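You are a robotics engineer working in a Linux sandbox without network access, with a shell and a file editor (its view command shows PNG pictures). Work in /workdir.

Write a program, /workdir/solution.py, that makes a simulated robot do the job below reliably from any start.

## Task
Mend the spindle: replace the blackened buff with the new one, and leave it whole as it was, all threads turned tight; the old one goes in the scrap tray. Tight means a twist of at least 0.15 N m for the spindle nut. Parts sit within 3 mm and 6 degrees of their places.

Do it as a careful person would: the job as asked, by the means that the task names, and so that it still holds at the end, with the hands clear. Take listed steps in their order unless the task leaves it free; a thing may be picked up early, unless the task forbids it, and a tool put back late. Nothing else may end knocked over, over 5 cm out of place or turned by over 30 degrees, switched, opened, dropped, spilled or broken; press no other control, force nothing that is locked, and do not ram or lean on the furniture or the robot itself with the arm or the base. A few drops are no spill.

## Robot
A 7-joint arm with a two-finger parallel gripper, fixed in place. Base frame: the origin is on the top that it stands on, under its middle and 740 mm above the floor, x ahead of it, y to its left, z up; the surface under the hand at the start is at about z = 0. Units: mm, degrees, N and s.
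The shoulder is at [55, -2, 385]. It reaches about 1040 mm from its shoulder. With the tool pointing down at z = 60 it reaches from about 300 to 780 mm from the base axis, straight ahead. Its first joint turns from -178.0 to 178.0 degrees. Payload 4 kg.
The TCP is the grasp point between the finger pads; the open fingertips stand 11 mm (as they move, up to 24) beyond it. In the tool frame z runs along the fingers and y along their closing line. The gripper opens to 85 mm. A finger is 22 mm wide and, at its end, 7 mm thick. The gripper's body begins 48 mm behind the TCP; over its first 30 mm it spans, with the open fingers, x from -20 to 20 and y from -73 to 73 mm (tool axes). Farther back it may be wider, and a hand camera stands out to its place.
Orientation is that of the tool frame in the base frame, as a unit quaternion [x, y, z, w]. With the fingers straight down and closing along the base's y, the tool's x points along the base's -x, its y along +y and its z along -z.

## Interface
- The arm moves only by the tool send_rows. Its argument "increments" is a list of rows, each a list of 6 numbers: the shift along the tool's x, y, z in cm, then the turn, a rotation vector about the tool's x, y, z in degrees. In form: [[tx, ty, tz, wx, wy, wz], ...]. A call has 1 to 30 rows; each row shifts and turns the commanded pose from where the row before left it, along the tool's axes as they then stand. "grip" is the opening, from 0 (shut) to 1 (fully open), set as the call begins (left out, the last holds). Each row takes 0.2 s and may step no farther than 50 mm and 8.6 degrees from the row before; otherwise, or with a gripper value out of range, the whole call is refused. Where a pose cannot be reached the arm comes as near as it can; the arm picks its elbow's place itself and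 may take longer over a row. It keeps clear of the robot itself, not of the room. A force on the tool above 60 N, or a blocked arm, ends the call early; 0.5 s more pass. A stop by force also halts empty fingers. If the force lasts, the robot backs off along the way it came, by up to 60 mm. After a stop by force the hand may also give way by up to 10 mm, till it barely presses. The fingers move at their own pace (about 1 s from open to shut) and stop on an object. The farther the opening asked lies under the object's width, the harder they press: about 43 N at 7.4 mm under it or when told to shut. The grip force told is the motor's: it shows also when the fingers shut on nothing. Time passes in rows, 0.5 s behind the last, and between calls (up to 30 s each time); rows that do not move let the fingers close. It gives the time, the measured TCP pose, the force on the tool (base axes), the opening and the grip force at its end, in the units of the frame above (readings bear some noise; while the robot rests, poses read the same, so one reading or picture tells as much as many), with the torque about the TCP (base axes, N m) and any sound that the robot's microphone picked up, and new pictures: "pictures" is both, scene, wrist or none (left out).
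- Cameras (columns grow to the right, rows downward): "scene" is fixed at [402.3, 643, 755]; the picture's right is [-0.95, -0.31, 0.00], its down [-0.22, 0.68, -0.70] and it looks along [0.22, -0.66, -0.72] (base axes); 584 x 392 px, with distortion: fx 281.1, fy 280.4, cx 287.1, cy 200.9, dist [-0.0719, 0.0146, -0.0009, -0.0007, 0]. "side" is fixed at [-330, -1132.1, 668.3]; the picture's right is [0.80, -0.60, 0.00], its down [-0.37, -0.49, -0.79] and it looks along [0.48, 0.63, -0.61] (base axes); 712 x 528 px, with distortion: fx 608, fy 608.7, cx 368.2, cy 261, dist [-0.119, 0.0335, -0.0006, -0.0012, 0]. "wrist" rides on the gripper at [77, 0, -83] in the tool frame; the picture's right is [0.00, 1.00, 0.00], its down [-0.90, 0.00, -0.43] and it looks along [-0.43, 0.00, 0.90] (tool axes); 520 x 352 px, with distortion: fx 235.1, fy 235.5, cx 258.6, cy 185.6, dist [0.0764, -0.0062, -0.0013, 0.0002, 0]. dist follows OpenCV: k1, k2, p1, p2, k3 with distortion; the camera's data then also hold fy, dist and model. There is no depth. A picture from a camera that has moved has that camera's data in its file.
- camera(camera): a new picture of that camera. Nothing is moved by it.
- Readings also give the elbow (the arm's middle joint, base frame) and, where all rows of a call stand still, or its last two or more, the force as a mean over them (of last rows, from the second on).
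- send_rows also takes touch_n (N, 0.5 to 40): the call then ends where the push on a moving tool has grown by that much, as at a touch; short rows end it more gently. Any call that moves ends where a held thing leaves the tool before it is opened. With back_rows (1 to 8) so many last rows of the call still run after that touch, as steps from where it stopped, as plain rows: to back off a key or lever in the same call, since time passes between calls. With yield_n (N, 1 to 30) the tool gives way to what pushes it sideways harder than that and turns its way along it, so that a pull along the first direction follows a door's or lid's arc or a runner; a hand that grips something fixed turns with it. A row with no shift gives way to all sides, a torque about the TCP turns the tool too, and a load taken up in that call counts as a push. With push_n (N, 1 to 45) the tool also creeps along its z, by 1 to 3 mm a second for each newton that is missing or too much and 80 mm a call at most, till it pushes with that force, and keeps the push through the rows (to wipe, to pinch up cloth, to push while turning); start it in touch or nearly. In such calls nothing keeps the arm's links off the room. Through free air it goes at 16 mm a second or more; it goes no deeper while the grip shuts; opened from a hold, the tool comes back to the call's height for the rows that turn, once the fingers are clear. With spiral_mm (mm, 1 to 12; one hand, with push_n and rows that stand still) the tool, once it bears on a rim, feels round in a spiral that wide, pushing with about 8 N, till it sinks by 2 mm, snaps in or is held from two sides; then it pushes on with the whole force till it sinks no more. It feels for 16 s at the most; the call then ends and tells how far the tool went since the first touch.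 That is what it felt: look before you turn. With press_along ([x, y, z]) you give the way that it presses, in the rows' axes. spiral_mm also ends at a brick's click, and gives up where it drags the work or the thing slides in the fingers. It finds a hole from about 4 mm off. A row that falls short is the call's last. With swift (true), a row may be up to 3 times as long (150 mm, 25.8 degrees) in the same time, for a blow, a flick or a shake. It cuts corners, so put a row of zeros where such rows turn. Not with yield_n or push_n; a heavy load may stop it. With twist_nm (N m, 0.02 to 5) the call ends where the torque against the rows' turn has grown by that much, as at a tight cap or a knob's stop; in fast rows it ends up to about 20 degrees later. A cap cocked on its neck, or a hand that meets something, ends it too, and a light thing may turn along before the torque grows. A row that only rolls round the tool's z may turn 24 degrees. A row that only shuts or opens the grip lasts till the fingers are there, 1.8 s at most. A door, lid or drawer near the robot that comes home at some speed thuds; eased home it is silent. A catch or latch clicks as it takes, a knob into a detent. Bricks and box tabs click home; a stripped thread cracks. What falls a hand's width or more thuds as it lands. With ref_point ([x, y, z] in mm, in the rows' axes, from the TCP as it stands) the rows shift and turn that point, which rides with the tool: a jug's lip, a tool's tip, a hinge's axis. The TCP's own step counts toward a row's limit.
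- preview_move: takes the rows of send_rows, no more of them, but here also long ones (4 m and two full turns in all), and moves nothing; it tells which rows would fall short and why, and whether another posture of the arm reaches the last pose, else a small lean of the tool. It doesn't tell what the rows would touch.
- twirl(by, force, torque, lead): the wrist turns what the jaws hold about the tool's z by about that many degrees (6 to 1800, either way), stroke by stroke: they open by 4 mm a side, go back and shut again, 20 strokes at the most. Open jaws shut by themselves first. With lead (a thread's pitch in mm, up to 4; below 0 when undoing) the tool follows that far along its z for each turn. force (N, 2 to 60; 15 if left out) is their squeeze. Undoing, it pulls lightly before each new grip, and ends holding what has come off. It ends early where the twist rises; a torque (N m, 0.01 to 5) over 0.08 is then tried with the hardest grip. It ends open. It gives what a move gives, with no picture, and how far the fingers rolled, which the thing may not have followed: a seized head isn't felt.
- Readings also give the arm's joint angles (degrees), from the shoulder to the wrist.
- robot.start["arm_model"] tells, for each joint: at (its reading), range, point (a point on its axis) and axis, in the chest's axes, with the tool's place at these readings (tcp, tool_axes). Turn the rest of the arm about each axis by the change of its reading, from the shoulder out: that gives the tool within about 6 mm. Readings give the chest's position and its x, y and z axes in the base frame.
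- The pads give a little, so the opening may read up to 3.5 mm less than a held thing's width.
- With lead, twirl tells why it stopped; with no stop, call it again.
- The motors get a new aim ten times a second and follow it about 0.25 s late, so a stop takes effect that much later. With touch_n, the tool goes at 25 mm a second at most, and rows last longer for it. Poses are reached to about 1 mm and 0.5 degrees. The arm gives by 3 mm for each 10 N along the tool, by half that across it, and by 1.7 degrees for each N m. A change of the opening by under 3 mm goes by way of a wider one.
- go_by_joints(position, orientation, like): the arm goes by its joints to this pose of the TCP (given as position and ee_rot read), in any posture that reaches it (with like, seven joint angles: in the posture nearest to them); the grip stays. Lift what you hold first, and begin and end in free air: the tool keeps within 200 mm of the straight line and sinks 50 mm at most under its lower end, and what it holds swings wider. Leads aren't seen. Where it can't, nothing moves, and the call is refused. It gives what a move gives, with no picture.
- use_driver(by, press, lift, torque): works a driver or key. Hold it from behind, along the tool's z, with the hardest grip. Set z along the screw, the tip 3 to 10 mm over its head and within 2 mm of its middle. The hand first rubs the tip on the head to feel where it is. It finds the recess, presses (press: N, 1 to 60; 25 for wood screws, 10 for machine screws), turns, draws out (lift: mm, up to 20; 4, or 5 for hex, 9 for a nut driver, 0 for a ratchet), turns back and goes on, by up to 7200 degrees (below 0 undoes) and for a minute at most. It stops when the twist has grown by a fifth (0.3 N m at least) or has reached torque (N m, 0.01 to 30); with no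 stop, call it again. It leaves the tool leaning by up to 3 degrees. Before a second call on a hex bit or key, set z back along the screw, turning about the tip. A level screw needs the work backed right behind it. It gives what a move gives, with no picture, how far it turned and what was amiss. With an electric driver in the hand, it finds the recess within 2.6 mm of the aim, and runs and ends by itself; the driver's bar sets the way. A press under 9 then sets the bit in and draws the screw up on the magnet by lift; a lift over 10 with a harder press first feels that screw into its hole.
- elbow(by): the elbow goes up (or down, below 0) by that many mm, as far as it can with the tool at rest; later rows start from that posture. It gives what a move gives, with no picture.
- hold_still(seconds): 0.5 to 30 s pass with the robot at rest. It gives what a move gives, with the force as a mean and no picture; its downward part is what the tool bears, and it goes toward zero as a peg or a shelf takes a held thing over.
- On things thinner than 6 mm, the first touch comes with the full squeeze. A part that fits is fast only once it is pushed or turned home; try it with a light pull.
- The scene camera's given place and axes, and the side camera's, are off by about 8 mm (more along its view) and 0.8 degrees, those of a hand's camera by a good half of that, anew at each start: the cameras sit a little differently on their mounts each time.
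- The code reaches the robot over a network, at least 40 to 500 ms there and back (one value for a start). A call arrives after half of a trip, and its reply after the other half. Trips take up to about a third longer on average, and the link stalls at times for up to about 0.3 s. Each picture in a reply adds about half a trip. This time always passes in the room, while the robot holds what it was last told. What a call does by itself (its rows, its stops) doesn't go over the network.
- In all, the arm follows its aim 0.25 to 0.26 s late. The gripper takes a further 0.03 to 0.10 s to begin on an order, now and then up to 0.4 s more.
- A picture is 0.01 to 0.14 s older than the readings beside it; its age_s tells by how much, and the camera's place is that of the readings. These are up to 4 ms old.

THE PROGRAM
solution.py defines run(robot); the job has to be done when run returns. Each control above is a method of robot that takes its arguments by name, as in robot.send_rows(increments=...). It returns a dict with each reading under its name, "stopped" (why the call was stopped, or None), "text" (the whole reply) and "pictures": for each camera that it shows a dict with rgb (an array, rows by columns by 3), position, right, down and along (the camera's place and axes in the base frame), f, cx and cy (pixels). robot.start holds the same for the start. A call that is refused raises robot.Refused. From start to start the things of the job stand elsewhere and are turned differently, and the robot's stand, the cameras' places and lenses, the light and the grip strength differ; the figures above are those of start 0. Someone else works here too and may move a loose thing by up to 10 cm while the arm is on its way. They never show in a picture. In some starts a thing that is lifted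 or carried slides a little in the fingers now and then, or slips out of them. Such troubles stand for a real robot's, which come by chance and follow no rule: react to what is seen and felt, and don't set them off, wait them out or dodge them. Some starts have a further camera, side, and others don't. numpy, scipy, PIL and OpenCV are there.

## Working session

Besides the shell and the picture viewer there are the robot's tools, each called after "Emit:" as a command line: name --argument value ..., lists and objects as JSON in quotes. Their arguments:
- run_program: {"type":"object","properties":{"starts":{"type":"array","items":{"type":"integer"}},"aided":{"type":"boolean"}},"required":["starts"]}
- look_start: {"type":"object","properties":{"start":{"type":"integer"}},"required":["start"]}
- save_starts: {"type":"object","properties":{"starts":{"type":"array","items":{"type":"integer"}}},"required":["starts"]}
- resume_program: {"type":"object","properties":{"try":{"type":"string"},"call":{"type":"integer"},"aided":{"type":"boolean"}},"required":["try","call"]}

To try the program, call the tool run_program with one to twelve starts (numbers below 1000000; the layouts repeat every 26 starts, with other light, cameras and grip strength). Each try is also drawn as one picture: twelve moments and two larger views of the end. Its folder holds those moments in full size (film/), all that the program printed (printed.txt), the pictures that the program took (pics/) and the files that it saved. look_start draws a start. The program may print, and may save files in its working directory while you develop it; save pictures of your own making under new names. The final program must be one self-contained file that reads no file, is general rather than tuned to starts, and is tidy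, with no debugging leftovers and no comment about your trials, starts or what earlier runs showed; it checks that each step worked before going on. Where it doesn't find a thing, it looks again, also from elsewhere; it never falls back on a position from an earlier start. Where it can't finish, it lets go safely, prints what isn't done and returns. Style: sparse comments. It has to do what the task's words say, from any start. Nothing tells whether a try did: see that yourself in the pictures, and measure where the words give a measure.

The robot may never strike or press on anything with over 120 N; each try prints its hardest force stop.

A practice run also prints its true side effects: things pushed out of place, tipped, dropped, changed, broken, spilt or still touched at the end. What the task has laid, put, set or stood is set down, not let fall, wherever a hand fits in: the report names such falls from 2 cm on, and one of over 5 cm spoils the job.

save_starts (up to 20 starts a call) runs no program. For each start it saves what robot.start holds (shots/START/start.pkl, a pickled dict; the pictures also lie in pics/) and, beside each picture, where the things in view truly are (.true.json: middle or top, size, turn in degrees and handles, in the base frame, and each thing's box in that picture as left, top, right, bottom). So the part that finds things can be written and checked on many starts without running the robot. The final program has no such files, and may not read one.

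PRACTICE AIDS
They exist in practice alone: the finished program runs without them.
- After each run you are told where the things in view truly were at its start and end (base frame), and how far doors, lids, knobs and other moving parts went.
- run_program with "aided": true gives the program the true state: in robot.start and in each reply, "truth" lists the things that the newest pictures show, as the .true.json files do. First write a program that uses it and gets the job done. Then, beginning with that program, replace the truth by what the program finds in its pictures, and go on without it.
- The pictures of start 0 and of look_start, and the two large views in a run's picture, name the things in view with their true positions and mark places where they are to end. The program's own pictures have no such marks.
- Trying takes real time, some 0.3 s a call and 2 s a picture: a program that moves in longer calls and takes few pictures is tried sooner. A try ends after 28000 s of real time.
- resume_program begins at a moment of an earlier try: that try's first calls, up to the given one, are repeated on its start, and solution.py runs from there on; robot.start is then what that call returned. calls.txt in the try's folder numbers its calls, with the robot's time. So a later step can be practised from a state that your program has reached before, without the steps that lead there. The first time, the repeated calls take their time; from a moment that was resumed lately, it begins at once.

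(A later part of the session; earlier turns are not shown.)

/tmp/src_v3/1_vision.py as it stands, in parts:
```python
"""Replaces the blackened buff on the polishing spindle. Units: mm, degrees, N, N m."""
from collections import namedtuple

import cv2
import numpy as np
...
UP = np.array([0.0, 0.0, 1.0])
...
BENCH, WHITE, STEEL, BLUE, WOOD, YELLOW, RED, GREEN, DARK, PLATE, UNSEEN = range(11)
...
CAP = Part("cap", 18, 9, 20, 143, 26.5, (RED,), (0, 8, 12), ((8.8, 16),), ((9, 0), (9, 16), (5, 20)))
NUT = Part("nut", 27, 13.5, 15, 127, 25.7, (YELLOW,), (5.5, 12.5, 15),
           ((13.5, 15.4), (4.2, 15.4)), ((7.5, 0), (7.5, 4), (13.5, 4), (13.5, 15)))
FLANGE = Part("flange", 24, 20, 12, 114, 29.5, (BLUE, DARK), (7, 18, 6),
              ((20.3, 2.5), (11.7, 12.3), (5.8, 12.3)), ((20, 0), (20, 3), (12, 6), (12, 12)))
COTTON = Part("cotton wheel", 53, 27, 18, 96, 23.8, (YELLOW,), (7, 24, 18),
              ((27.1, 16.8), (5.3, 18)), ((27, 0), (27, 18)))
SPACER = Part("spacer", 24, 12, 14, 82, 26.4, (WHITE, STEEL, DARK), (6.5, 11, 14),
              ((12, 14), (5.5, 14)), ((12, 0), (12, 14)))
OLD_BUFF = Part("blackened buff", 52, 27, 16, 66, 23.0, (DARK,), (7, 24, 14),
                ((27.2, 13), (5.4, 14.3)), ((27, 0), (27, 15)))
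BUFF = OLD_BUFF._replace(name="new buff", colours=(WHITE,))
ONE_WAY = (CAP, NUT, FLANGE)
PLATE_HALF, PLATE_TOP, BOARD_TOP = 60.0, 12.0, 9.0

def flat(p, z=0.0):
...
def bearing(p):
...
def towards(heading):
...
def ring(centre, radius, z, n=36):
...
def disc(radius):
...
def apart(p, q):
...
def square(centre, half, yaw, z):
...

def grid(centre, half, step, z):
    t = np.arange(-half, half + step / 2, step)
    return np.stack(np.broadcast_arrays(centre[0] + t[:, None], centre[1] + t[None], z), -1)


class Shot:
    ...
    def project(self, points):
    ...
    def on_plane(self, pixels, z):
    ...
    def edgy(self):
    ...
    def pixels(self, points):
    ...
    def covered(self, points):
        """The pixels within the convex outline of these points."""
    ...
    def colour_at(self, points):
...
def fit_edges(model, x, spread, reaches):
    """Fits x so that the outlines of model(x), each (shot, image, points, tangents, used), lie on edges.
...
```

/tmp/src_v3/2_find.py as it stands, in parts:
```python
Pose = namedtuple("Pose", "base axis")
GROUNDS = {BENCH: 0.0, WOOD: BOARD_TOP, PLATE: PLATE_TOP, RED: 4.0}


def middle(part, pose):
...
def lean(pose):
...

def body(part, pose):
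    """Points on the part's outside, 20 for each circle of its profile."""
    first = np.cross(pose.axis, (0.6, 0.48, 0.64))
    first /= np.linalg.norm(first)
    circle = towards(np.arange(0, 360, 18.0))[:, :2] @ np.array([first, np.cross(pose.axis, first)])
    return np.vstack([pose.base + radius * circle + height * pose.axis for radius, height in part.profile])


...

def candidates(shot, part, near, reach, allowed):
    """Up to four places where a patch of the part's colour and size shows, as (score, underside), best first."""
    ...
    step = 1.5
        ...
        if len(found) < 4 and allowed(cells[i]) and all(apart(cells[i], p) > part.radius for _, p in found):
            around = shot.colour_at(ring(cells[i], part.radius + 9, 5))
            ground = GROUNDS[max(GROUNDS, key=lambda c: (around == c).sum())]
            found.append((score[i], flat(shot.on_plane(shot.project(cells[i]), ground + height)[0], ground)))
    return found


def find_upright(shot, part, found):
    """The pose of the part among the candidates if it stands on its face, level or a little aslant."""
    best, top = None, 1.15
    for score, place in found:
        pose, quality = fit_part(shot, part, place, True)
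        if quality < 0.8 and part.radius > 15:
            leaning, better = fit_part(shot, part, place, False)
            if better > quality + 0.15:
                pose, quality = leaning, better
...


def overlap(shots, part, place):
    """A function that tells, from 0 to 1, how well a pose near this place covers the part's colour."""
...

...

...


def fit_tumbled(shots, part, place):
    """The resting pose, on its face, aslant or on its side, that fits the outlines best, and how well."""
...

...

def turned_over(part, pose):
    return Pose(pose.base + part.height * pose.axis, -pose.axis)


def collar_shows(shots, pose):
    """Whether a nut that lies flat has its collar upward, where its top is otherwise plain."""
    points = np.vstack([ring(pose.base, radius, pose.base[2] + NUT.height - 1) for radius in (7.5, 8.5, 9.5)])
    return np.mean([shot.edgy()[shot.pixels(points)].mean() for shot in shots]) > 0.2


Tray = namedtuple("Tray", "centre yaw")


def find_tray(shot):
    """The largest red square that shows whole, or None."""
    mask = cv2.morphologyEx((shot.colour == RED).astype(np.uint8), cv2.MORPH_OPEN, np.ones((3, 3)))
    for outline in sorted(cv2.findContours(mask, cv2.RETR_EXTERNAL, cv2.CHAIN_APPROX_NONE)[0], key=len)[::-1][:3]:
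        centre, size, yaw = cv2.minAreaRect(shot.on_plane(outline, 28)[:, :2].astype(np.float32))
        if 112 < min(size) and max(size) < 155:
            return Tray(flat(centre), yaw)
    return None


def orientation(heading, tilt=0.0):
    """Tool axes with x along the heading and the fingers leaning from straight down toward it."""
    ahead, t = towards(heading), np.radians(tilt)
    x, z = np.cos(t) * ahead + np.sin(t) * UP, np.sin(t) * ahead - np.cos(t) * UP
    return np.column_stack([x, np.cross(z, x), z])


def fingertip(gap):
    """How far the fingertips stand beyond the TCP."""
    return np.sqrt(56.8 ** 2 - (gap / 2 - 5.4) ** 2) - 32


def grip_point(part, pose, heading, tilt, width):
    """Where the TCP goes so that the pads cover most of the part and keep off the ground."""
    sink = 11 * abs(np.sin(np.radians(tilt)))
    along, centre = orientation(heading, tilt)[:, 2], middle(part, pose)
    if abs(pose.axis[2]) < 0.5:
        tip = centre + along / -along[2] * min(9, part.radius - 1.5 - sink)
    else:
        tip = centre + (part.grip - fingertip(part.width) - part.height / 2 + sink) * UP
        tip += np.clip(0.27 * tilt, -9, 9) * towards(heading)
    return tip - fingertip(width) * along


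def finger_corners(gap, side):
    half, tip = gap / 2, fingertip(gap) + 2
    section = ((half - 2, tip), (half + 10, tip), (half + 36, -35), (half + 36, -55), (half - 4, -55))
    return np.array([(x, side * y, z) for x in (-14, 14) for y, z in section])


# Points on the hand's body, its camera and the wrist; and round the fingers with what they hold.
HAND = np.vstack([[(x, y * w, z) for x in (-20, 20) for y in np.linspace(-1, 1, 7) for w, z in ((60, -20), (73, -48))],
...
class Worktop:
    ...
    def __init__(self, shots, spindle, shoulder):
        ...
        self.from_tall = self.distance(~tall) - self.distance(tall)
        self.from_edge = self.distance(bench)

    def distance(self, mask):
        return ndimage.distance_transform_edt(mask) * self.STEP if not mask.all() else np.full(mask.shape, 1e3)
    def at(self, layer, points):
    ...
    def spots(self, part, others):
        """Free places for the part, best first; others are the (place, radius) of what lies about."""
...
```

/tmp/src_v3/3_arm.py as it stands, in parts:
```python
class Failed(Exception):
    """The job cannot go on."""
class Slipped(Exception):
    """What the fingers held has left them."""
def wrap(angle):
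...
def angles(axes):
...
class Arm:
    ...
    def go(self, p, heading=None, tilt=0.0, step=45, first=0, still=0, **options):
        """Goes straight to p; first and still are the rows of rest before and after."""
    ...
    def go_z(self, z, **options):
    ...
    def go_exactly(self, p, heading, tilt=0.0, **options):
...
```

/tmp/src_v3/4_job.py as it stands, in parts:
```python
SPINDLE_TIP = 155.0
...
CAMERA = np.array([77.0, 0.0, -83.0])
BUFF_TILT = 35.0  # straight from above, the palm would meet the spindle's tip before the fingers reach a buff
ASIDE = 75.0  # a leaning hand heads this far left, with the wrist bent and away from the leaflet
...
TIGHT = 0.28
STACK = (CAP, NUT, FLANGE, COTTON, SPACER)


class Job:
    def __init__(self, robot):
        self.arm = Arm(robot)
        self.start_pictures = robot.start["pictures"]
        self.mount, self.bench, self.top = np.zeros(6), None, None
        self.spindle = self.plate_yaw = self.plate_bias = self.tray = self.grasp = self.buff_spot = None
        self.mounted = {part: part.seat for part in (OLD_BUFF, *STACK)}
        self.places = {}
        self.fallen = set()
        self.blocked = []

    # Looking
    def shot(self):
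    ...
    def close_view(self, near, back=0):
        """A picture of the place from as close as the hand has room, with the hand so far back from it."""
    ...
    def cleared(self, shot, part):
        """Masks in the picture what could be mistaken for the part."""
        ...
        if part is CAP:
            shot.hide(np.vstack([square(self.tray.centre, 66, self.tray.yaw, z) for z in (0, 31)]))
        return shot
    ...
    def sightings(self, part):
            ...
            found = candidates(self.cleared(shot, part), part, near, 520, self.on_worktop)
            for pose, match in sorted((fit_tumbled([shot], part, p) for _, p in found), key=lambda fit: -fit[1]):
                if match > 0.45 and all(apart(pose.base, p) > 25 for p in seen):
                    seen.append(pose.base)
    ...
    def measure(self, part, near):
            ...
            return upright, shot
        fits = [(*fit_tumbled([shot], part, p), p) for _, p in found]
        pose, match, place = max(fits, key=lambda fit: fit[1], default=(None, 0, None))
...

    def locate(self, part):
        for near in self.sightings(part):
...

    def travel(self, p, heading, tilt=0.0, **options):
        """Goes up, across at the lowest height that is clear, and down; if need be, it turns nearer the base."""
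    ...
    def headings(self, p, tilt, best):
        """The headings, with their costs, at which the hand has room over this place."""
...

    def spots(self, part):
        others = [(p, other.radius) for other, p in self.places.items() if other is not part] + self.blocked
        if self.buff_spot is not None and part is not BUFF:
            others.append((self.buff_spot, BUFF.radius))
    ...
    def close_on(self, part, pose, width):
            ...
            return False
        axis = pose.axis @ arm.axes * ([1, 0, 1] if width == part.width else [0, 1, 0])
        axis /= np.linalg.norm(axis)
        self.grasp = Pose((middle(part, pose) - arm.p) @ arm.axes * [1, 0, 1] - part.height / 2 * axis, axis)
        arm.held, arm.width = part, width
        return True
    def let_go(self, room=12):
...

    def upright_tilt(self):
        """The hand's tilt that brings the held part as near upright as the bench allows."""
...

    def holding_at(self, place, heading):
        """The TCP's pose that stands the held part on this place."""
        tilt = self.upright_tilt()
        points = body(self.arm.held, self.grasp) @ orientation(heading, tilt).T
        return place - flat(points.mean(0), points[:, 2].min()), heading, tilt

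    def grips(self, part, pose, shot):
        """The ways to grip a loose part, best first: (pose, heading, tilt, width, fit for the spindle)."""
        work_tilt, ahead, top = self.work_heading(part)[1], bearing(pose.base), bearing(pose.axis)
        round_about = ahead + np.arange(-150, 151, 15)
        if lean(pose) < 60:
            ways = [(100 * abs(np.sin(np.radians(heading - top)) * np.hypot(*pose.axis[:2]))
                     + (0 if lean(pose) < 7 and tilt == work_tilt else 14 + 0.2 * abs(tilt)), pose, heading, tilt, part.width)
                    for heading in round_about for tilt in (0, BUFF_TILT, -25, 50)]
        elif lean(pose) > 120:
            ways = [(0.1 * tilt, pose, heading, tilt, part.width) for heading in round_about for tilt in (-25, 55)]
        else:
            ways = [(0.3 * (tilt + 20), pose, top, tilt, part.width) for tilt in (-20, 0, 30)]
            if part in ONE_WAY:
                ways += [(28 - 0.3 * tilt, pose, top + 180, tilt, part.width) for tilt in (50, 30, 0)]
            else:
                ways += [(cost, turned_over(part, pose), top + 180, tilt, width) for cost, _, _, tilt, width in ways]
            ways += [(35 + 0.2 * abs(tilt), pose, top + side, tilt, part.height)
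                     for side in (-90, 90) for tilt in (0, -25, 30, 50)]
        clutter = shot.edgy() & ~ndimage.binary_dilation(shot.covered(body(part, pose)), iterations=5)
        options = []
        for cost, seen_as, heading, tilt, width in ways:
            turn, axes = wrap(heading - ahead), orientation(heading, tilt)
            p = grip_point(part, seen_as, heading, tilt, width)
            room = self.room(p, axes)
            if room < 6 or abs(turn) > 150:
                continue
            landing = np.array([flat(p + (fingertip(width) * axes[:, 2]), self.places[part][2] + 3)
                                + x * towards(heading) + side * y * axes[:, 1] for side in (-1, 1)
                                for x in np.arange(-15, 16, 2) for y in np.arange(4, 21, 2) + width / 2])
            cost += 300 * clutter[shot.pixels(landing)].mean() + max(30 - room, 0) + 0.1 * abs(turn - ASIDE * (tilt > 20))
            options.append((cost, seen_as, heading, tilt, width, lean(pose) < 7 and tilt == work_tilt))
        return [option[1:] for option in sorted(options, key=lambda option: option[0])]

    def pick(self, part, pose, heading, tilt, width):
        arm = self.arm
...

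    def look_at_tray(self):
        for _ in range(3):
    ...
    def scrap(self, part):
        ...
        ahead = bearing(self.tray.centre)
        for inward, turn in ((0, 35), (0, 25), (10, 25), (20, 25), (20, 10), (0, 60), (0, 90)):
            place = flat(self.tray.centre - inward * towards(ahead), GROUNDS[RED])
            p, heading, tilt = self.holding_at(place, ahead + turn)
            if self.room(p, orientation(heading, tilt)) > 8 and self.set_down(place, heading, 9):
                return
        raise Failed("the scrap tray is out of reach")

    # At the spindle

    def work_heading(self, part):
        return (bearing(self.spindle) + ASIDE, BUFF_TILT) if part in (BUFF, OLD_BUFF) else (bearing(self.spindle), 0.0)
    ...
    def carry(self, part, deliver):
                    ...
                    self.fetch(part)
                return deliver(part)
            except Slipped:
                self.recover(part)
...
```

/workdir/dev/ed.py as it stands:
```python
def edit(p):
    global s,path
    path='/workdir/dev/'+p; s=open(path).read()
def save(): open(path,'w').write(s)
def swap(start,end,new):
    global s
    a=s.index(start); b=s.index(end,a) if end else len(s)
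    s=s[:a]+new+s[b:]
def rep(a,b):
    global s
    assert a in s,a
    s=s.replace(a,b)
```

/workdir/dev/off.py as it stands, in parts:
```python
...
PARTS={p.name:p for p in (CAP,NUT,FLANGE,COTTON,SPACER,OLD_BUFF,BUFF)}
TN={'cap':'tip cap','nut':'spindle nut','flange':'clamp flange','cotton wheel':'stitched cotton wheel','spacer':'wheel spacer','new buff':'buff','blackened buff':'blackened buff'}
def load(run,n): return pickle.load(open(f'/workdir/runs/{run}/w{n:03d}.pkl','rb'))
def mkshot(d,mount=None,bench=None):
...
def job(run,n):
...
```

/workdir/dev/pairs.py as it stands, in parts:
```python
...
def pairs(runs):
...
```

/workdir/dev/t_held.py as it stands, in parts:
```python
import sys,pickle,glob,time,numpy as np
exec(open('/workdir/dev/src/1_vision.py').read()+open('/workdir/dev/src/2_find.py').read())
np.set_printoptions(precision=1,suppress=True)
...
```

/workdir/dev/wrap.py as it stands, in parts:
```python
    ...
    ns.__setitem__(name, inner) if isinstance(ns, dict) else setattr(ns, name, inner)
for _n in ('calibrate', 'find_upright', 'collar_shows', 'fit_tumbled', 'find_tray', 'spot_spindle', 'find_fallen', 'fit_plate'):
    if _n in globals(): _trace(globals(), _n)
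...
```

```bash
cd /workdir; cat > /tmp/p1.py <<'E'
exec(open('/workdir/dev/ed.py').read())
edit('src/1_vision.py')
rep('''def grid(centre''','''def outside_square(points, centre, half, yaw):
    return np.abs((points - centre) @ towards(yaw + np.array([0.0, 90.0])).T).max(-1) - half


def grid(centre''')
rep('''PLATE_HALF, PLATE_TOP, BOARD_TOP = 60.0, 12.0, 9.0''','''PLATE_HALF, PLATE_TOP = 60.0, 12.0
TRAY_HALF, TRAY_TOP = 65.0, 30.0
GROUNDS = {BENCH: 0.0, RED: 4.0, WOOD: 9.0, PLATE: 16.0}''')
save()
edit('src/2_find.py')
rep('''GROUNDS = {BENCH: 0.0, WOOD: BOARD_TOP, PLATE: PLATE_TOP, RED: 4.0}\n''','')
swap('def body(part, pose)','def candidates(','''def turned_over(part, pose):
    return Pose(pose.base + part.height * pose.axis, -pose.axis)


def circle(axis, count):
    first = np.cross(axis, (0.6, 0.48, 0.64))
    first /= np.linalg.norm(first)
    return towards(np.arange(count) * 360 / count)[:, :2] @ np.array([first, np.cross(axis, first)])


def body(part, pose):
    """Points on the part's outside, 20 for each circle of its profile."""
    out = circle(pose.axis, 20)
    return np.vstack([pose.base + radius * out + height * pose.axis for radius, height in part.profile])


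def top_rims(shot, part, base):
    """The top rims of an upright part; for the cap, whose top is a cone, its outline."""
    outlines = []
    for radius, height in part.rims:
        out = towards(np.linspace(0, 360, int(12 + 1.5 * radius), endpoint=False))
        near = (out @ (shot.origin - base) > 0) & (part is CAP)
        points = base + radius * out + np.where(near, 0, height)[:, None] * UP
        image = shot.redness if part is CAP else shot.tone
        outlines.append((shot, image, points, np.cross(UP, out), np.ones(len(points), bool)))
    return outlines


def fit_upright(shot, part, base):
    x, quality = fit_edges(lambda x: top_rims(shot, part, flat(x, base[2])), base[:2], 10, (3, 2))
    return Pose(flat(x, base[2]), UP), quality


def grounds_round(shot, part, place):
    """The heights of what the part may lie on, the likeliest first."""
    around = shot.colour_at(ring(place, part.radius + 9, 5))
    colours = sorted(GROUNDS, key=lambda colour: -(around == colour).sum())
    return [GROUNDS[colour] for colour in colours if colour == colours[0] or (around == colour).mean() > 0.12]


''')
rep('''            around = shot.colour_at(ring(cells[i], part.radius + 9, 5))
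            ground = GROUNDS[max(GROUNDS, key=lambda c: (around == c).sum())]
''','''            ground = grounds_round(shot, part, cells[i])[0]
''')
swap('def find_upright(','def overlap(','''def find_upright(shot, part, found):
    """The pose of the part among the candidates if it stands level on its face."""
    fits = [(score, *fit_upright(shot, part, place)) for score, place in found]
    score, pose, quality = max(fits, key=lambda fit: fit[0] + fit[2], default=(0, None, 0))
    return pose if quality > 0.6 and score + quality > 1.15 else None


''')
swap('def fit_tumbled(','Tray = namedtuple','''def resting_poses(shots, part, place):
    """For each way that the part can rest, how well it then covers its colour and its pose, best first."""
    def resting(x, slant):
        axis = np.cos(np.radians(slant)) * UP + np.sin(np.radians(slant)) * towards(x[2])
        base = flat(x) - part.height / 2 * axis
        return Pose(base + (place[2] - body(part, Pose(base, axis))[:, 2].min()) * UP, axis)

    match, fits = overlap(shots, part, place), []
    for slant in (0, min(380 / part.radius, 35), 90) + {NUT: (180,), FLANGE: (135, 180)}.get(part, ()):
        height = middle(part, resting((0, 0, 0), slant))[2]
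        start = np.mean([s.on_plane(s.project(place + part.face[2] * UP), height)[0, :2] for s in shots], 0)
        best = max(np.arange(0, 360, 20.0), key=lambda turn: match(resting((*start, turn), slant)))
        for turn in (0, 180, 90, -90) if slant % 180 else (0,):
            x = np.array([*start, best + turn])
            fit = minimize(lambda x: -match(resting(x, slant)), x, method="Nelder-Mead", options=dict(
                initial_simplex=np.vstack([x, x + np.diag([4, 4, 15])]), xatol=0.5, fatol=0.003, maxfev=50))
            fits.append((-fit.fun, resting(fit.x, slant)))
    return sorted(fits, key=lambda fit: -fit[0])


def creases(shot, part, pose):
    """The part's circular edges, used as far as they can be seen."""
    out, bore = circle(pose.axis, 24), min(part.rims[-1][0], 5.8)
    rings = part.profile + ((bore, 0),) + ((bore, part.height),) * (part is not CAP)
    points = np.vstack([pose.base + radius * out + height * pose.axis for radius, height in rings])
    tangents = np.tile(np.cross(pose.axis, out), (len(rings), 1))
    ray = (shot.origin - pose.base) / np.linalg.norm(shot.origin - pose.base)
    way = (points - pose.base)[:, None] + np.array([1, 2, 4, 7, 11, 17, 25])[:, None] * ray
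    along, (radii, heights) = way @ pose.axis, np.transpose(part.profile)
    hidden = np.linalg.norm(np.cross(way, pose.axis), axis=-1) < np.interp(along, heights, radii, 0, 0) - 0.2
    used = ~hidden.any(1) & (shot.colour_at(points) != UNSEEN) & (np.abs(tangents @ ray) < 0.97)
    return shot, shot.tone, points, tangents, used


def fit_freely(shots, part, pose):
    def moved(x):
        axis = Rotation.from_rotvec(x[3:], degrees=True).apply(pose.axis)
        return Pose(middle(part, pose) + x[:3] - part.height / 2 * axis, axis)

    x, quality = fit_edges(lambda x: [creases(shot, part, moved(x)) for shot in shots], np.zeros(6),
                           np.array([4, 4, 0.7, 2.5, 2.5, 2.5]), (5, 3, 2, 1.5))
    return moved(x), quality


def find_tumbled(shots, part, place):
    """The pose, however the part lies, that best fits its edges and its colour in these pictures, or None."""
    grounds, guesses = grounds_round(shots[0], part, place), []
    for ground in grounds:
        base = flat(shots[0].on_plane(shots[0].project(place + part.face[2] * UP), ground + part.face[2])[0], ground)
        guesses += [fit_upright(shot, part, base + shift)[0] for shot in shots for shift in ring((0, 0), 3, 0, 3)]
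    guesses += [pose for _, pose in resting_poses(shots, part, place)]
    match = overlap(shots, part, place)
    pose, quality = max((fit_freely(shots, part, guess) for guess in guesses), key=lambda fit: fit[1] + match(fit[0]))
    if quality + match(pose) < 1.1:
        return None
    if lean(pose) > 90 and part not in ONE_WAY:
        pose = turned_over(part, pose)
    ground = min(grounds, key=lambda z: abs(z - pose.base[2]))
    if lean(pose) < 5 + 60 / part.radius and abs(ground - pose.base[2]) < 4:
        return fit_upright(shots[0], part, flat(middle(part, pose), ground))[0]
    return pose


''')
swap('def grip_point(','def finger_corners(','''def grip_point(part, pose, heading, tilt, width):
    """Where the TCP goes so that the pads cover most of the part and keep off the ground."""
    centre, depth = middle(part, pose), part.height / 2 - part.grip + fingertip(part.width)
    if part is FLANGE and width > part.width:
        centre, depth = pose.base + 1.5 * pose.axis, 9
    elif abs(pose.axis[2]) < 0.5:
        depth = min(part.radius - 1.5, 11)
    sink = 11 * abs(np.sin(np.radians(tilt)))
    tip = centre + (sink - depth) * UP + np.clip(0.27 * tilt, -9, 9) * towards(heading)
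    return tip - fingertip(width) * orientation(heading, tilt)[:, 2]


def finger_points(gap):
    section = ((0, 0), (7, 0), (10, 12), (14, 24), (20, 37))
    return np.array([(x, side * (gap / 2 + y), fingertip(gap) - back)
                     for x in (-11, 0, 11) for side in (-1, 1) for y, back in section])


''')
save()
E
python3 /tmp/p1.py; cat > dev/t_gen.py <<'E'
exec(open('/workdir/dev/off.py').read())
P=pickle.load(open('/tmp/pairs.pkl','rb'))
k,m=int(sys.argv[1]),int(sys.argv[2])
for run,a,b,name,c,tilt in P[k::m]:
    if len(sys.argv)>3 and name not in sys.argv[3:]: continue
    part=PARTS[name]; j,d,s1=job(run,a); s2=mkshot(load(run,b)); t0=time.time()
    shots=[j.cleared(s,part) for s in (s1,s2)]
    found=candidates(s1,part,flat(c),30,lambda p:True)
    if not found: print(run,a,name,'no candidate'); continue
    r=find_tumbled(shots,part,found[0][1])
    print(run,a,name,c[2],tilt,f'{time.time()-t0:.1f}s', r and f'{lean(r):.0f} {middle(part,r)-c}')
E
(python3 dev/t_gen.py 0 2 > /tmp/g0 & python3 dev/t_gen.py 1 2 > /tmp/g1; wait); sort /tmp/g0 /tmp/g1
```

```text
013_start1 132 cotton wheel 9.0 0 6.0s 0 [-1.19  0.1   0.  ]
013_start1 156 spacer 7.0 0 4.6s 0 [-0.88 -0.36  0.  ]
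013_start14 16 cap 10.0 0 4.9s 0 [-0.07 -0.26  0.  ]
013_start14 84 nut 8.0 0 5.3s 0 [ 0.12 -0.68 -0.5 ]
013_start14 98 nut 8.0 0 5.6s 0 [ 0.96  1.03 -0.5 ]
013_start21 163 blackened buff 27.0 90 9.3s 87 [0.85 0.6  9.  ]
013_start21 178 blackened buff 26.0 90 4.8s 86 [0.5  0.19 0.19]
013_start21 192 blackened buff 8.0 180 4.6s 0 [1.08 0.22 0.  ]
013_start5 81 nut 14.0 90 7.9s 90 [0.14 0.16 0.59]
013_start5 95 nut 8.0 0 4.3s 0 [ 0.08  0.39 -0.5 ]
014_start17 128 nut 14.0 90 6.4s 92 [0.57 2.79 0.34]
014_start17 146 nut 14.0 90 5.4s 87 [ 0.11 -0.72  0.26]
014_start17 160 nut 8.0 0 5.7s 0 [-0.01 -1.27 -0.5 ]
014_start17 187 cap 10.0 0 4.7s 0 [0.08 0.03 0.  ]
014_start17 218 spacer 7.0 0 7.9s 0 [-0.93 -0.43  0.  ]
014_start17 344 flange 22.0 0 12.1s 0 [-1.09 -0.66  0.  ]
014_start17 357 flange 22.0 0 10.7s 0 [-0.06 -1.23  0.  ]
014_start17 371 flange 22.0 0 10.7s None
014_start17 387 flange 22.0 0 10.6s 0 [-0.86 -0.75  0.  ]
014_start17 447 nut 8.0 180 6.8s 175 [-0.15 -0.64  1.37]
014_start17 474 cap 26.0 0 8.3s 0 [-0.93 -0.32  0.  ]
014_start17 562 cotton wheel 9.0 0 5.7s 0 [-1.04 -0.3   0.  ]
014_start17 592 nut 8.0 0 4.5s 0 [-0.34 -0.72 -0.5 ]
014_start2 143 nut 8.0 180 5.1s 175 [ 0.63  0.16 -0.29]
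014_start2 158 cap 9.0 89 4.0s 88 [0.32 0.8  0.95]
014_start2 174 cap 9.0 90 6.6s 89 [0.32 0.56 0.62]
014_start2 248 spacer 23.0 0 5.4s 0 [ 0.14 -0.16  0.  ]
014_start2 263 flange 15.0 29 8.7s 27 [-0.16 -0.27 -1.42]
014_start2 283 cotton wheel no candidate
014_start9 127 nut 8.0 0 5.3s 0 [ 0.52 -0.17 -0.5 ]
014_start9 153 cap 10.0 0 6.9s 0 [-0.36  0.66  0.  ]
014_start9 168 spacer 23.0 0 7.3s 0 [-0.04  0.37  0.  ]
014_start9 189 flange 11.0 147 11.0s 147 [0.59 0.16 0.91]
014_start9 199 flange 12.0 137 9.6s 135 [ 0.73 -0.29  0.85]
014_start9 213 flange 6.0 180 9.1s 172 [-0.15 -0.02  0.64]
014_start9 270 flange 6.0 180 8.8s 178 [ 0.58  0.02 -0.26]
014_start9 280 flange 12.0 139 8.5s 141 [ 0.7   0.5  -0.46]
014_start9 305 nut 8.0 0 5.8s 0 [ 0.63 -0.28 -0.5 ]
014_start9 337 nut 8.0 0 5.7s 0 [ 0.05 -0.31 -0.5 ]
014_start9 366 cotton wheel 9.0 180 4.6s 0 [0.01 0.13 0.  ]
014_start9 404 cotton wheel 9.0 180 4.8s 0 [-0.22 -0.27  0.  ]
014_start9 432 nut 24.0 0 7.4s 0 [ 0.45  0.28 -0.5 ]
```

```bash
cd /workdir; cat > dev/t_q.py <<'E'
exec(open('/workdir/dev/off.py').read())
import os,re,collections
Q=collections.defaultdict(list)
for run in sorted(glob.glob('/workdir/runs/01[0-4]*')):
    for f in sorted(glob.glob(run+'/w*.pkl')):
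        d=pickle.load(open(f,'rb'))
        if d.get('bench') is None or 'p' not in d: continue
        sh=None
        for name,tn in TN.items():
            t=d['truth'].get(tn)
            if not t or d.get('held')==name or 'centre' not in t: continue
            c=np.array(t['centre']); part=PARTS[name]
            if c[2]>35 or apart(c,d['p'])>20 or d['p'][2]>120: continue
            sh=sh or mkshot(d)
            found=candidates(sh,part,flat(c),30,lambda p:True)
            if not found: print(f,name,'none'); continue
            pose,q=fit_upright(sh,part,found[0][1]); tilt=t.get('tilt') or 0
            if 2<tilt<178 or (tilt>2 and part in ONE_WAY): print(f[14:],name,tilt,f'q{q:.2f} s{found[0][0]:.2f} m{overlap([sh],part,pose.base)(pose):.2f}')
            else: Q[name].append((q,found[0][0],overlap([sh],part,pose.base)(pose),apart(pose.base,c)))
for k,v in Q.items():
    v=np.array(v); print(k,len(v),'q',np.percentile(v[:,0],[0,10,50]),'s',np.percentile(v[:,1],[0,10,50]),'m',np.percentile(v[:,2],[0,10,50]),'e',np.percentile(v[:,3],[50,90,100]))
E
python3 dev/t_q.py
```

```text
011_start0/w118.pkl new buff 18 q0.32 s1.00 m0.85
011_start0/w119.pkl new buff 18 q0.33 s1.00 m0.83
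012_start0/w129.pkl new buff 18 q0.31 s1.00 m0.85
012_start0/w130.pkl new buff 18 q0.28 s1.00 m0.85
013_start21/w163.pkl blackened buff 90 q0.15 s0.44 m0.46
013_start21/w178.pkl blackened buff 90 q0.22 s0.94 m0.73
013_start5/w081.pkl nut 90 q0.44 s0.99 m0.79
014_start17/w128.pkl nut 90 q0.42 s1.00 m0.85
014_start17/w146.pkl nut 90 q0.50 s1.00 m0.76
014_start17/w447.pkl nut 180 q0.72 s1.00 m0.92
014_start17/w578.pkl nut 180 q0.80 s1.00 m0.95
014_start2/w143.pkl nut 180 q0.82 s1.00 m0.94
014_start2/w158.pkl cap 89 q0.56 s1.00 m0.87
014_start2/w174.pkl cap 90 q0.48 s1.00 m0.86
014_start2/w263.pkl flange 29 q0.35 s0.97 m0.84
014_start2/w272.pkl flange 29 q0.31 s0.98 m0.87
014_start9/w189.pkl flange 147 q0.32 s0.98 m0.82
014_start9/w199.pkl flange 137 q0.22 s0.85 m0.71
014_start9/w213.pkl flange 180 q0.51 s0.96 m0.79
014_start9/w223.pkl flange 180 q0.55 s0.95 m0.79
014_start9/w234.pkl flange 180 q0.51 s0.96 m0.80
014_start9/w248.pkl flange 180 q0.56 s0.95 m0.79
014_start9/w259.pkl flange 180 q0.51 s0.95 m0.78
014_start9/w270.pkl flange 180 q0.53 s0.97 m0.82
014_start9/w280.pkl flange 139 q0.26 s0.94 m0.79
new buff 10 q [0.78 0.88 0.93] s [1. 1. 1.] m [0.9  0.9  0.93] e [0.36 0.59 0.69]
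spacer 13 q [0.44 0.75 0.9 ] s [0.89 0.98 1.  ] m [0.71 0.74 0.76] e [ 1.19  1.74 10.72]
cotton wheel 14 q [0.35 0.36 0.87] s [1. 1. 1.] m [0.81 0.82 0.96] e [1.52 4.95 5.69]
flange 12 q [0.63 0.67 0.74] s [0.98 0.99 1.  ] m [0.86 0.88 0.9 ] e [1.05 1.29 1.32]
nut 23 q [0.44 0.98 1.  ] s [1. 1. 1.] m [0.85 0.88 0.92] e [0.53 1.29 8.64]
cap 12 q [0.92 0.96 0.98] s [1. 1. 1.] m [0.89 0.9  0.92] e [0.8  1.06 1.11]
blackened buff 1 q [0.86 0.86 0.86] s [1. 1. 1.] m [0.94 0.94 0.94] e [1.1 1.1 1.1]
```

```bash
cd /workdir; cat > /tmp/p2.py <<'E'
exec(open('/workdir/dev/ed.py').read())
edit('src/2_find.py')
rep('''        self.from_edge = self.distance(bench)
''','''        self.from_edge = self.distance(bench)
        self.from_board = self.distance(~ndimage.binary_opening(wood & ~bare & ~tall, disc(8)))
''')
save()
edit('src/4_job.py')
rep('''        self.fallen = set()
        self.blocked = []
''','''        self.upset = set()
''')
rep("self.fallen","self.upset")
rep('''square(self.tray.centre, 66, self.tray.yaw, z) for z in (0, 31)''','''square(self.tray.centre, TRAY_HALF + 1, self.tray.yaw, z) for z in (0, TRAY_TOP + 1)''')
rep('''            for pose, match in sorted((fit_tumbled([shot], part, p) for _, p in found), key=lambda fit: -fit[1]):
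                if match > 0.45 and''','''            for match, pose in sorted((resting_poses([shot], part, p)[0] for _, p in found), key=lambda fit: -fit[0]):
                if match > 0.4 and''')
swap('''        fits = [(*fit_tumbled([shot]''','''    def locate(''','''        fits = [(*resting_poses([shot], part, p)[0], p) for _, p in found]
        match, pose, place = max(fits, key=lambda fit: fit[0] - apart(fit[2], near) / 1000, default=(0, None, None))
        if match < 0.4 or apart(middle(part, pose), near) > 20:
            return (pose if match >= 0.4 else None), shot
        above = self.close_view(near, CAMERA[0])
        shots = [shot, self.cleared(above, part)] if above else [shot]
        return find_tumbled(shots, part, place), shots[-1]

''')
rep('''    def travel(self''','''    def finger_room(self, part, points):
        """How far the points stay from the low things round a loose part."""
        from_tray = outside_square(points, self.tray.centre, TRAY_HALF, self.tray.yaw)
        solids = [(outside_square(points, self.spindle, PLATE_HALF, self.plate_yaw), GROUNDS[PLATE]),
                  (apart(points, self.spindle) - BUFF.radius, SPINDLE_TIP),
                  (-4 - from_tray if self.in_tray(self.places[part]) else from_tray, TRAY_TOP),
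                  (self.top.at(self.top.from_board, points) - 2, GROUNDS[WOOD] - 4)]
        solids += [(apart(points, p) - other.radius, p[2] + other.height)
                   for other, p in self.places.items() if other is not part]
        return min(np.maximum(beside, points[:, 2] + 3 - top).min() for beside, top in solids)

    def in_tray(self, p):
        return outside_square(p, self.tray.centre, TRAY_HALF, self.tray.yaw) < 0

    def travel(self''')
swap('''    def spots(self, part):''','''        if self.buff_spot is not None and''','''    def spots(self, part, blocked=()):
        others = [(p, other.radius) for other, p in self.places.items() if other is not part]
        others += [(p, part.radius + 15) for p in blocked]
''')
rep('''        axis = pose.axis @ arm.axes * ([1, 0, 1] if width == part.width else [0, 1, 0])
        axis /= np.linalg.norm(axis)
''','''        axis = pose.axis @ arm.axes
        axis = axis * ([1, 0, 1] if abs(axis[1]) < 0.7 else [0, 1, 0])
        axis /= np.linalg.norm(axis)
''')
swap('''    def upright_tilt(self):''','''    def look_at_tray(self):''','''    def holding_at(self, place, heading):
        """The TCP's pose that stands the held part on this place, as near upright as the hand allows."""
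        tilt = righting(self.grasp.axis)[0]
        axes = orientation(heading, tilt)
        points, fingers = body(self.arm.held, self.grasp) @ axes.T, finger_points(self.arm.width) @ axes.T
        return place - flat(points.mean(0), min(points[:, 2].min(), fingers[:, 2].min())), heading, tilt

    def grips(self, part, pose, shot):
        """The ways to grip a loose part, best first; those that can stand it up count for more."""
        ahead, level = bearing(pose.base), lean(pose) == 0
        clutter = shot.edgy() & ~ndimage.binary_dilation(shot.covered(body(part, pose)), iterations=5)
        options = []
        for turn, tilt in product(range(-160, 161, 5), (0, BUFF_TILT, TILTS[0], -12, 20, 50)):
            axes = orientation(ahead + turn, tilt)
            seen_as = min([pose] + [turned_over(part, pose)] * (part not in ONE_WAY),
                          key=lambda way: righting(way.axis @ axes)[1])
            askew, width = np.degrees(np.arcsin(abs(pose.axis @ axes[:, 1]))), part.width
            if askew > 45:
                askew, width = 90 - askew, part.height
            elif part is FLANGE and lean(pose) > 15:
                width = 2 * part.radius
            p = grip_point(part, seen_as, ahead + turn, tilt, width)
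            if askew > 20 or (width == part.height and part is FLANGE):
                continue
            room, finger_room = self.room(p, axes), self.finger_room(part, p + finger_points(width + 12) @ axes.T)
            if room < 3 or finger_room < -3:
                continue
            ready = level and tilt == self.work_heading(part)[1]
            landing = np.array([flat(p + fingertip(width) * axes[:, 2], self.places[part][2] + 3)
                                + x * towards(ahead + turn) + side * y * axes[:, 1] for side in (-1, 1)
                                for x in np.arange(-15, 16, 2) for y in np.arange(4, 21, 2) + width / 2])
            cost = (2 * askew + 0.6 * righting(seen_as.axis @ axes)[1] + (0 if ready else 14 + 0.15 * abs(tilt))
                    + max(30 - room, 0) + 10 * max(4 - finger_room, 0) + 150 * clutter[shot.pixels(landing)].mean()
                    + 0.1 * abs(turn - ASIDE * (tilt > 20)))
            options.append((cost, Grip(seen_as, ahead + turn, tilt, width, ready)))
        return [grip for _, grip in sorted(options, key=lambda option: option[0])]

    def pick(self, part, grip):
        arm = self.arm
        p = grip_point(part, grip.pose, grip.heading, grip.tilt, grip.width)
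        above = p + max(30, body(part, grip.pose)[:, 2].max() - p[2] + 30) * UP
        self.travel(above + 4 * UP, grip.heading, grip.tilt, gap=grip.width + 12)
        arm.go_exactly(above, grip.heading, grip.tilt)
        if np.linalg.norm(arm.p - above) < 3:
            arm.go(p, step=5, touch_n=4)
            if arm.stopped:
                arm.go_z(arm.p[2] + 1.5)
            if arm.p[2] < p[2] + 7 and self.close_on(part, grip.pose, grip.width):
                del self.places[part]
        arm.go_z(max(90, above[2]), step=20)
        return arm.held is part

    def fetch(self, part):
        """Takes a loose part up ready for the spindle, standing it on a free spot first if need be."""
        missed = []
        for _ in range(10):
            pose, shot = self.locate(part)
            if part is OLD_BUFF and self.in_tray(middle(part, pose)):
                return
            grips = self.grips(part, pose, shot)
            if not grips:
                break
            grip = next((grip for grip in grips if all(
                abs(wrap(grip.heading - old.heading)) + abs(grip.tilt - old.tilt) > 25 for old in missed)), grips[0])
            self.upset.add(part)
            if not self.pick(part, grip):
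                missed.append(grip)
            elif grip.ready:
                return self.upset.remove(part)
            else:
                self.park(part, ASIDE)
                missed = []
        raise Failed(f"the {part.name} could not be picked up")

    def set_down(self, place, heading, room=12, slack=7):
        """Lowers the held part till it touches and lets go; False if that is more than slack too soon."""
        arm, part = self.arm, self.arm.held
        p, heading, tilt = self.holding_at(place, heading)
        self.travel(p + 30 * UP, heading, tilt)
        arm.go(p - 8 * UP, step=3, touch_n=3)
        if arm.p[2] < p[2] + slack:
            if arm.p[2] > p[2] + 5:
                self.upset.add(part)
            self.let_go(room)
            self.places[part] = place
        arm.go_z(max(90, arm.p[2] + 30))
        return arm.held is None

    def park(self, part, turn=None):
        """Sets the part on a free spot; a second early touch means that it has slid down in the fingers."""
        arm, tilt, blocked = self.arm, righting(self.grasp.axis)[0], []
        if turn is None:
            turn = wrap(angles(arm.aim_axes)[0] - bearing(arm.aim))
        for slack in (7, 25, 25):
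            spot, heading = next(((spot, heading) for limit in (12, 99) for spot in self.spots(part, blocked)
                                  for cost, heading in sorted(self.headings(spot, tilt, turn)) if cost < limit),
                                 (None, None))
            if spot is None:
                break
            if self.set_down(spot, heading, slack=slack):
                return
            blocked.append(spot)
        raise Failed(f"there is no room to set the {part.name} down")

''')
rep('''        for inward, turn in ((0, 35), (0, 25), (10, 25), (20, 25), (20, 10), (0, 60), (0, 90)):
            place = flat(self.tray.centre - inward * towards(ahead), GROUNDS[RED])
            p, heading, tilt = self.holding_at(place, ahead + turn)
            if self.room(p, orientation(heading, tilt)) > 8 and self.set_down(place, heading, 9):
                return
        raise Failed("the scrap tray is out of reach")
''','''        for inward, turn in ((0, 35), (0, 25), (10, 25), (20, 25), (20, 10), (0, 60), (0, 90)):
            place = flat(self.tray.centre - inward * towards(ahead), GROUNDS[RED])
            p, heading, tilt = self.holding_at(place, ahead + turn)
            if self.room(p, orientation(heading, tilt)) > 8 and self.set_down(place, heading, 9, 12):
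                break
        else:
            raise Failed("the scrap tray is out of reach")
        if not candidates(self.look_at_tray(), part, self.tray.centre, 70, self.in_tray):
            raise Slipped(part.name)
''')
rep('''                return deliver(part)
''','''                return deliver(part) if self.arm.held else None
''')
rep('''STACK = (CAP, NUT, FLANGE, COTTON, SPACER)
''','''STACK = (CAP, NUT, FLANGE, COTTON, SPACER)
TILTS = (-25.0, 58.0)  # how far the hand can lean either way close to the bench
Grip = namedtuple("Grip", "pose heading tilt width ready")


def righting(axis):
    """For a held part's axis in tool axes: the hand's tilt that brings it nearest upright, and the lean left."""
    if abs(axis[1]) > 0.7:
        return 0.0, 90.0
    upright = np.degrees(np.arctan2(axis[0], -axis[2]))
    tilt = min((*TILTS, float(np.clip(upright, *TILTS))), key=lambda tilt: abs(wrap(upright - tilt)))
    return tilt, abs(wrap(upright - tilt))
''')
save()
edit('src/1_vision.py')
rep('''from collections import namedtuple
''','''from collections import namedtuple
from itertools import product
''')
save()
edit('wrap.py')
rep("'collar_shows', 'fit_tumbled'","'find_tumbled'")
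rep("self.upright_tilt()","righting(self.grasp.axis)[0]")
save()
E
python3 /tmp/p2.py; grep -n "BOARD_TOP\|upright_tilt\|fit_tumbled\|fit_part\|collar" dev/src/* dev/wrap.py; cat > dev/t_grip.py <<'E'
exec(open('/workdir/dev/off.py').read())
P=pickle.load(open('/tmp/pairs.pkl','rb'))
k,m=int(sys.argv[1]),int(sys.argv[2])
for run,a,b,name,c,tilt in P[k::m]:
    if run<'013_start2': continue
    part=PARTS[name]; j,d,s1=job(run,a); s2=mkshot(load(run,b))
    shots=[j.cleared(s,part) for s in (s1,s2)]
    found=candidates(s1,part,flat(c),30,lambda p:True)
    if not found: continue
    r=find_tumbled(shots,part,found[0][1])
    if not r: continue
    j.places[part]=flat(middle(part,r),body(part,r)[:,2].min()); t0=time.time()
    G=j.grips(part,r,s2); o=''
    for g in G[:1]:
        ax=orientation(g.heading,g.tilt); p=grip_point(part,g.pose,g.heading,g.tilt,g.width)
        o+=f'turn{wrap(g.heading-bearing(c)):.0f} t{g.tilt:.0f} w{g.width} ready{int(g.ready)} left{righting(g.pose.axis@ax)[1]:.0f} room{j.room(p,ax):.0f} fr{j.finger_room(part,p+finger_points(g.width+12)@ax.T):.0f}'
    print(run,a,name,f'r{apart(c,j.spindle):.0f} z{c[2]:.0f}',tilt,f'{time.time()-t0:.1f}s',len(G),o)
E
(python3 dev/t_grip.py 0 2 > /tmp/g0 & python3 dev/t_grip.py 1 2 > /tmp/g1; wait); sort /tmp/g0 /tmp/g1
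```

```text
013_start21 163 blackened buff r104 z27 90 0.4s 43 turn-1 t0 w16 ready0 left90 room43 fr7
013_start21 178 blackened buff r185 z26 90 0.7s 109 turn-15 t-12 w52 ready0 left24 room86 fr24
013_start21 192 blackened buff r194 z8 180 1.3s 236 turn75 t35 w52 ready1 left0 room109 fr30
013_start5 81 nut r114 z14 90 0.6s 71 turn0 t0 w27 ready0 left32 room45 fr8
013_start5 95 nut r141 z8 0 1.0s 178 turn0 t0 w27 ready1 left0 room54 fr20
014_start17 128 nut r119 z14 90 0.6s 68 turn-25 t-25 w27 ready0 left9 room13 fr1
014_start17 146 nut r124 z14 90 0.4s 49 turn160 t-12 w27 ready0 left17 room25 fr29
014_start17 160 nut r194 z8 0 1.7s 198 turn-15 t0 w27 ready1 left0 room29 fr29
014_start17 187 cap r130 z10 0 0.9s 119 turn-20 t0 w18 ready1 left0 room31 fr6
014_start17 218 spacer r124 z7 0 0.2s 3 turn10 t20 w24 ready0 left0 room15 fr-0
014_start17 344 flange r51 z22 0 0.3s 26 turn130 t-25 w24 ready0 left0 room16 fr9
014_start17 357 flange r51 z22 0 0.3s 23 turn125 t-25 w24 ready0 left0 room17 fr6
014_start17 387 flange r52 z22 0 0.4s 22 turn130 t-25 w24 ready0 left0 room18 fr8
014_start17 447 nut r107 z8 180 1.1s 166 turn125 t-25 w27 ready0 left94 room41 fr7
014_start17 474 cap r50 z26 0 0.4s 24 turn115 t-25 w18 ready0 left0 room16 fr5
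014_start17 562 cotton wheel r91 z9 0 0.6s 74 turn-75 t0 w53 ready1 left0 room25 fr14
014_start17 592 nut r79 z8 0 0.3s 6 turn-160 t0 w27 ready1 left0 room12 fr2
014_start2 143 nut r139 z8 180 0.3s 18 turn55 t35 w27 ready0 left125 room26 fr33
014_start2 158 cap r181 z9 89 0.3s 50 turn85 t35 w20 ready0 left90 room42 fr44
014_start2 174 cap r140 z9 90 0.6s 79 turn-5 t-25 w18 ready0 left6 room22 fr23
014_start2 248 spacer r55 z23 0 0.4s 17 turn75 t0 w24 ready1 left0 room3 fr6
014_start2 263 flange r124 z15 29 0.4s 58 turn-35 t0 w40 ready0 left0 room22 fr5
014_start9 127 nut r115 z8 0 0.9s 123 turn30 t0 w27 ready1 left0 room25 fr5
014_start9 153 cap r74 z10 0 0.3s 0 
014_start9 168 spacer r64 z23 0 0.3s 16 turn-35 t0 w24 ready1 left0 room7 fr6
014_start9 189 flange r124 z11 147 0.2s 32 turn160 t0 w40 ready0 left89 room54 fr7
014_start9 199 flange r120 z12 137 0.6s 85 turn100 t0 w40 ready0 left77 room31 fr7
014_start9 213 flange r109 z6 180 0.9s 127 turn150 t0 w40 ready0 left124 room40 fr9
014_start9 270 flange r121 z6 180 1.2s 153 turn10 t-12 w40 ready0 left108 room23 fr6
014_start9 280 flange r129 z12 139 0.3s 24 turn160 t0 w40 ready0 left83 room42 fr6
014_start9 305 nut r115 z8 0 0.3s 12 turn65 t20 w27 ready0 left0 room4 fr18
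014_start9 337 nut r141 z8 0 1.8s 227 turn0 t0 w27 ready1 left0 room44 fr19
014_start9 366 cotton wheel r126 z9 180 0.7s 79 turn0 t20 w53 ready0 left0 room30 fr15
014_start9 404 cotton wheel r135 z9 180 1.7s 239 turn-0 t0 w53 ready1 left0 room41 fr30
014_start9 432 nut r69 z24 0 0.4s 22 turn-55 t0 w27 ready1 left0 room12 fr6
```

```bash
cd /workdir; cat > /tmp/q.py <<'E'
exec(open('/workdir/dev/off.py').read())
j,d,s=job('014_start9',153); c=np.array(d['truth']['tip cap']['centre']); part=CAP; pose=Pose(flat(c),UP); j.places[part]=flat(c)
print(outside_square(c,j.spindle,60,j.plate_yaw), j.plate_yaw-bearing(c), wrap(bearing(j.spindle-c)-bearing(c)), j.top.at(j.top.from_tall,c))
for tilt in (-25,0,20,35,50):
    o=[]
    for turn in range(-160,161,20):
        ax=orientation(bearing(c)+turn,tilt); p=grip_point(part,pose,bearing(c)+turn,tilt,18)
        o.append(f'{j.room(p,ax):4.0f}/{j.finger_room(part,p+finger_points(30)@ax.T):3.0f}')
    print(tilt,*o)
im=np.dstack([j.top.bare*120,(j.top.from_tall<0)*255,(j.top.from_board<=0)*255]).astype(np.uint8)
i=np.rint((c[:2]-j.top.cells[0,0,:2])/4).astype(int); im[i[0]-1:i[0]+2,i[1]-1:i[1]+2]=255
cv2.imwrite('/tmp/a.png',np.hstack([cv2.resize(im,(704,704),interpolation=0),cv2.resize(d['rgb'][...,::-1],None,fx=2,fy=2)]))
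E
python3 /tmp/q.py
```

```text
10.450332534130212 110.70457247662932 -87.43633257847586 52.0
-25    0/-11  -16/-11  -22/ -9  -22/ -4  -17/  0  -20/  0  -17/ -3    0/ -9    0/-11    0/-11  -57/ -9  -61/ -6  -61/ -6  -59/ -1  -37/ -1    0/ -6    0/ -6
0  -24/-10   -6/-10  -20/-10   -9/-10   -6/ -4  -15/ -4  -12/-10  -17/-10  -10/-10  -24/-10  -14/-10  -14/-10  -10/-10  -14/ -4   -2/ -4    4/-10  -17/-10
20  -10/-11   -1/ -9  -11/ -7   -6/ -5   -1/ -3   -8/ -3    0/ -5    0/ -7    0/ -8    0/-11  -15/-11  -16/-10  -19/ -5  -17/  1  -14/  1  -14/ -5  -19/-10
35    0/-11    0/-10  -77/ -6  -78/ -4  -52/ -2  -15/ -2    0/ -4    0/ -6    0/-10    0/-11    0/-10  -18/ -7  -15/ -1  -12/ -1    0/ -1    0/ -1    0/ -6
50    0/-11    0/-11    0/ -7 -130/ -2 -107/ -2  -66/ -1    0/ -2    0/ -7    0/-11    0/-11    0/-10  -23/ -6  -12/ -3    0/ -2    0/ -1    0/ -3    0/ -5
```

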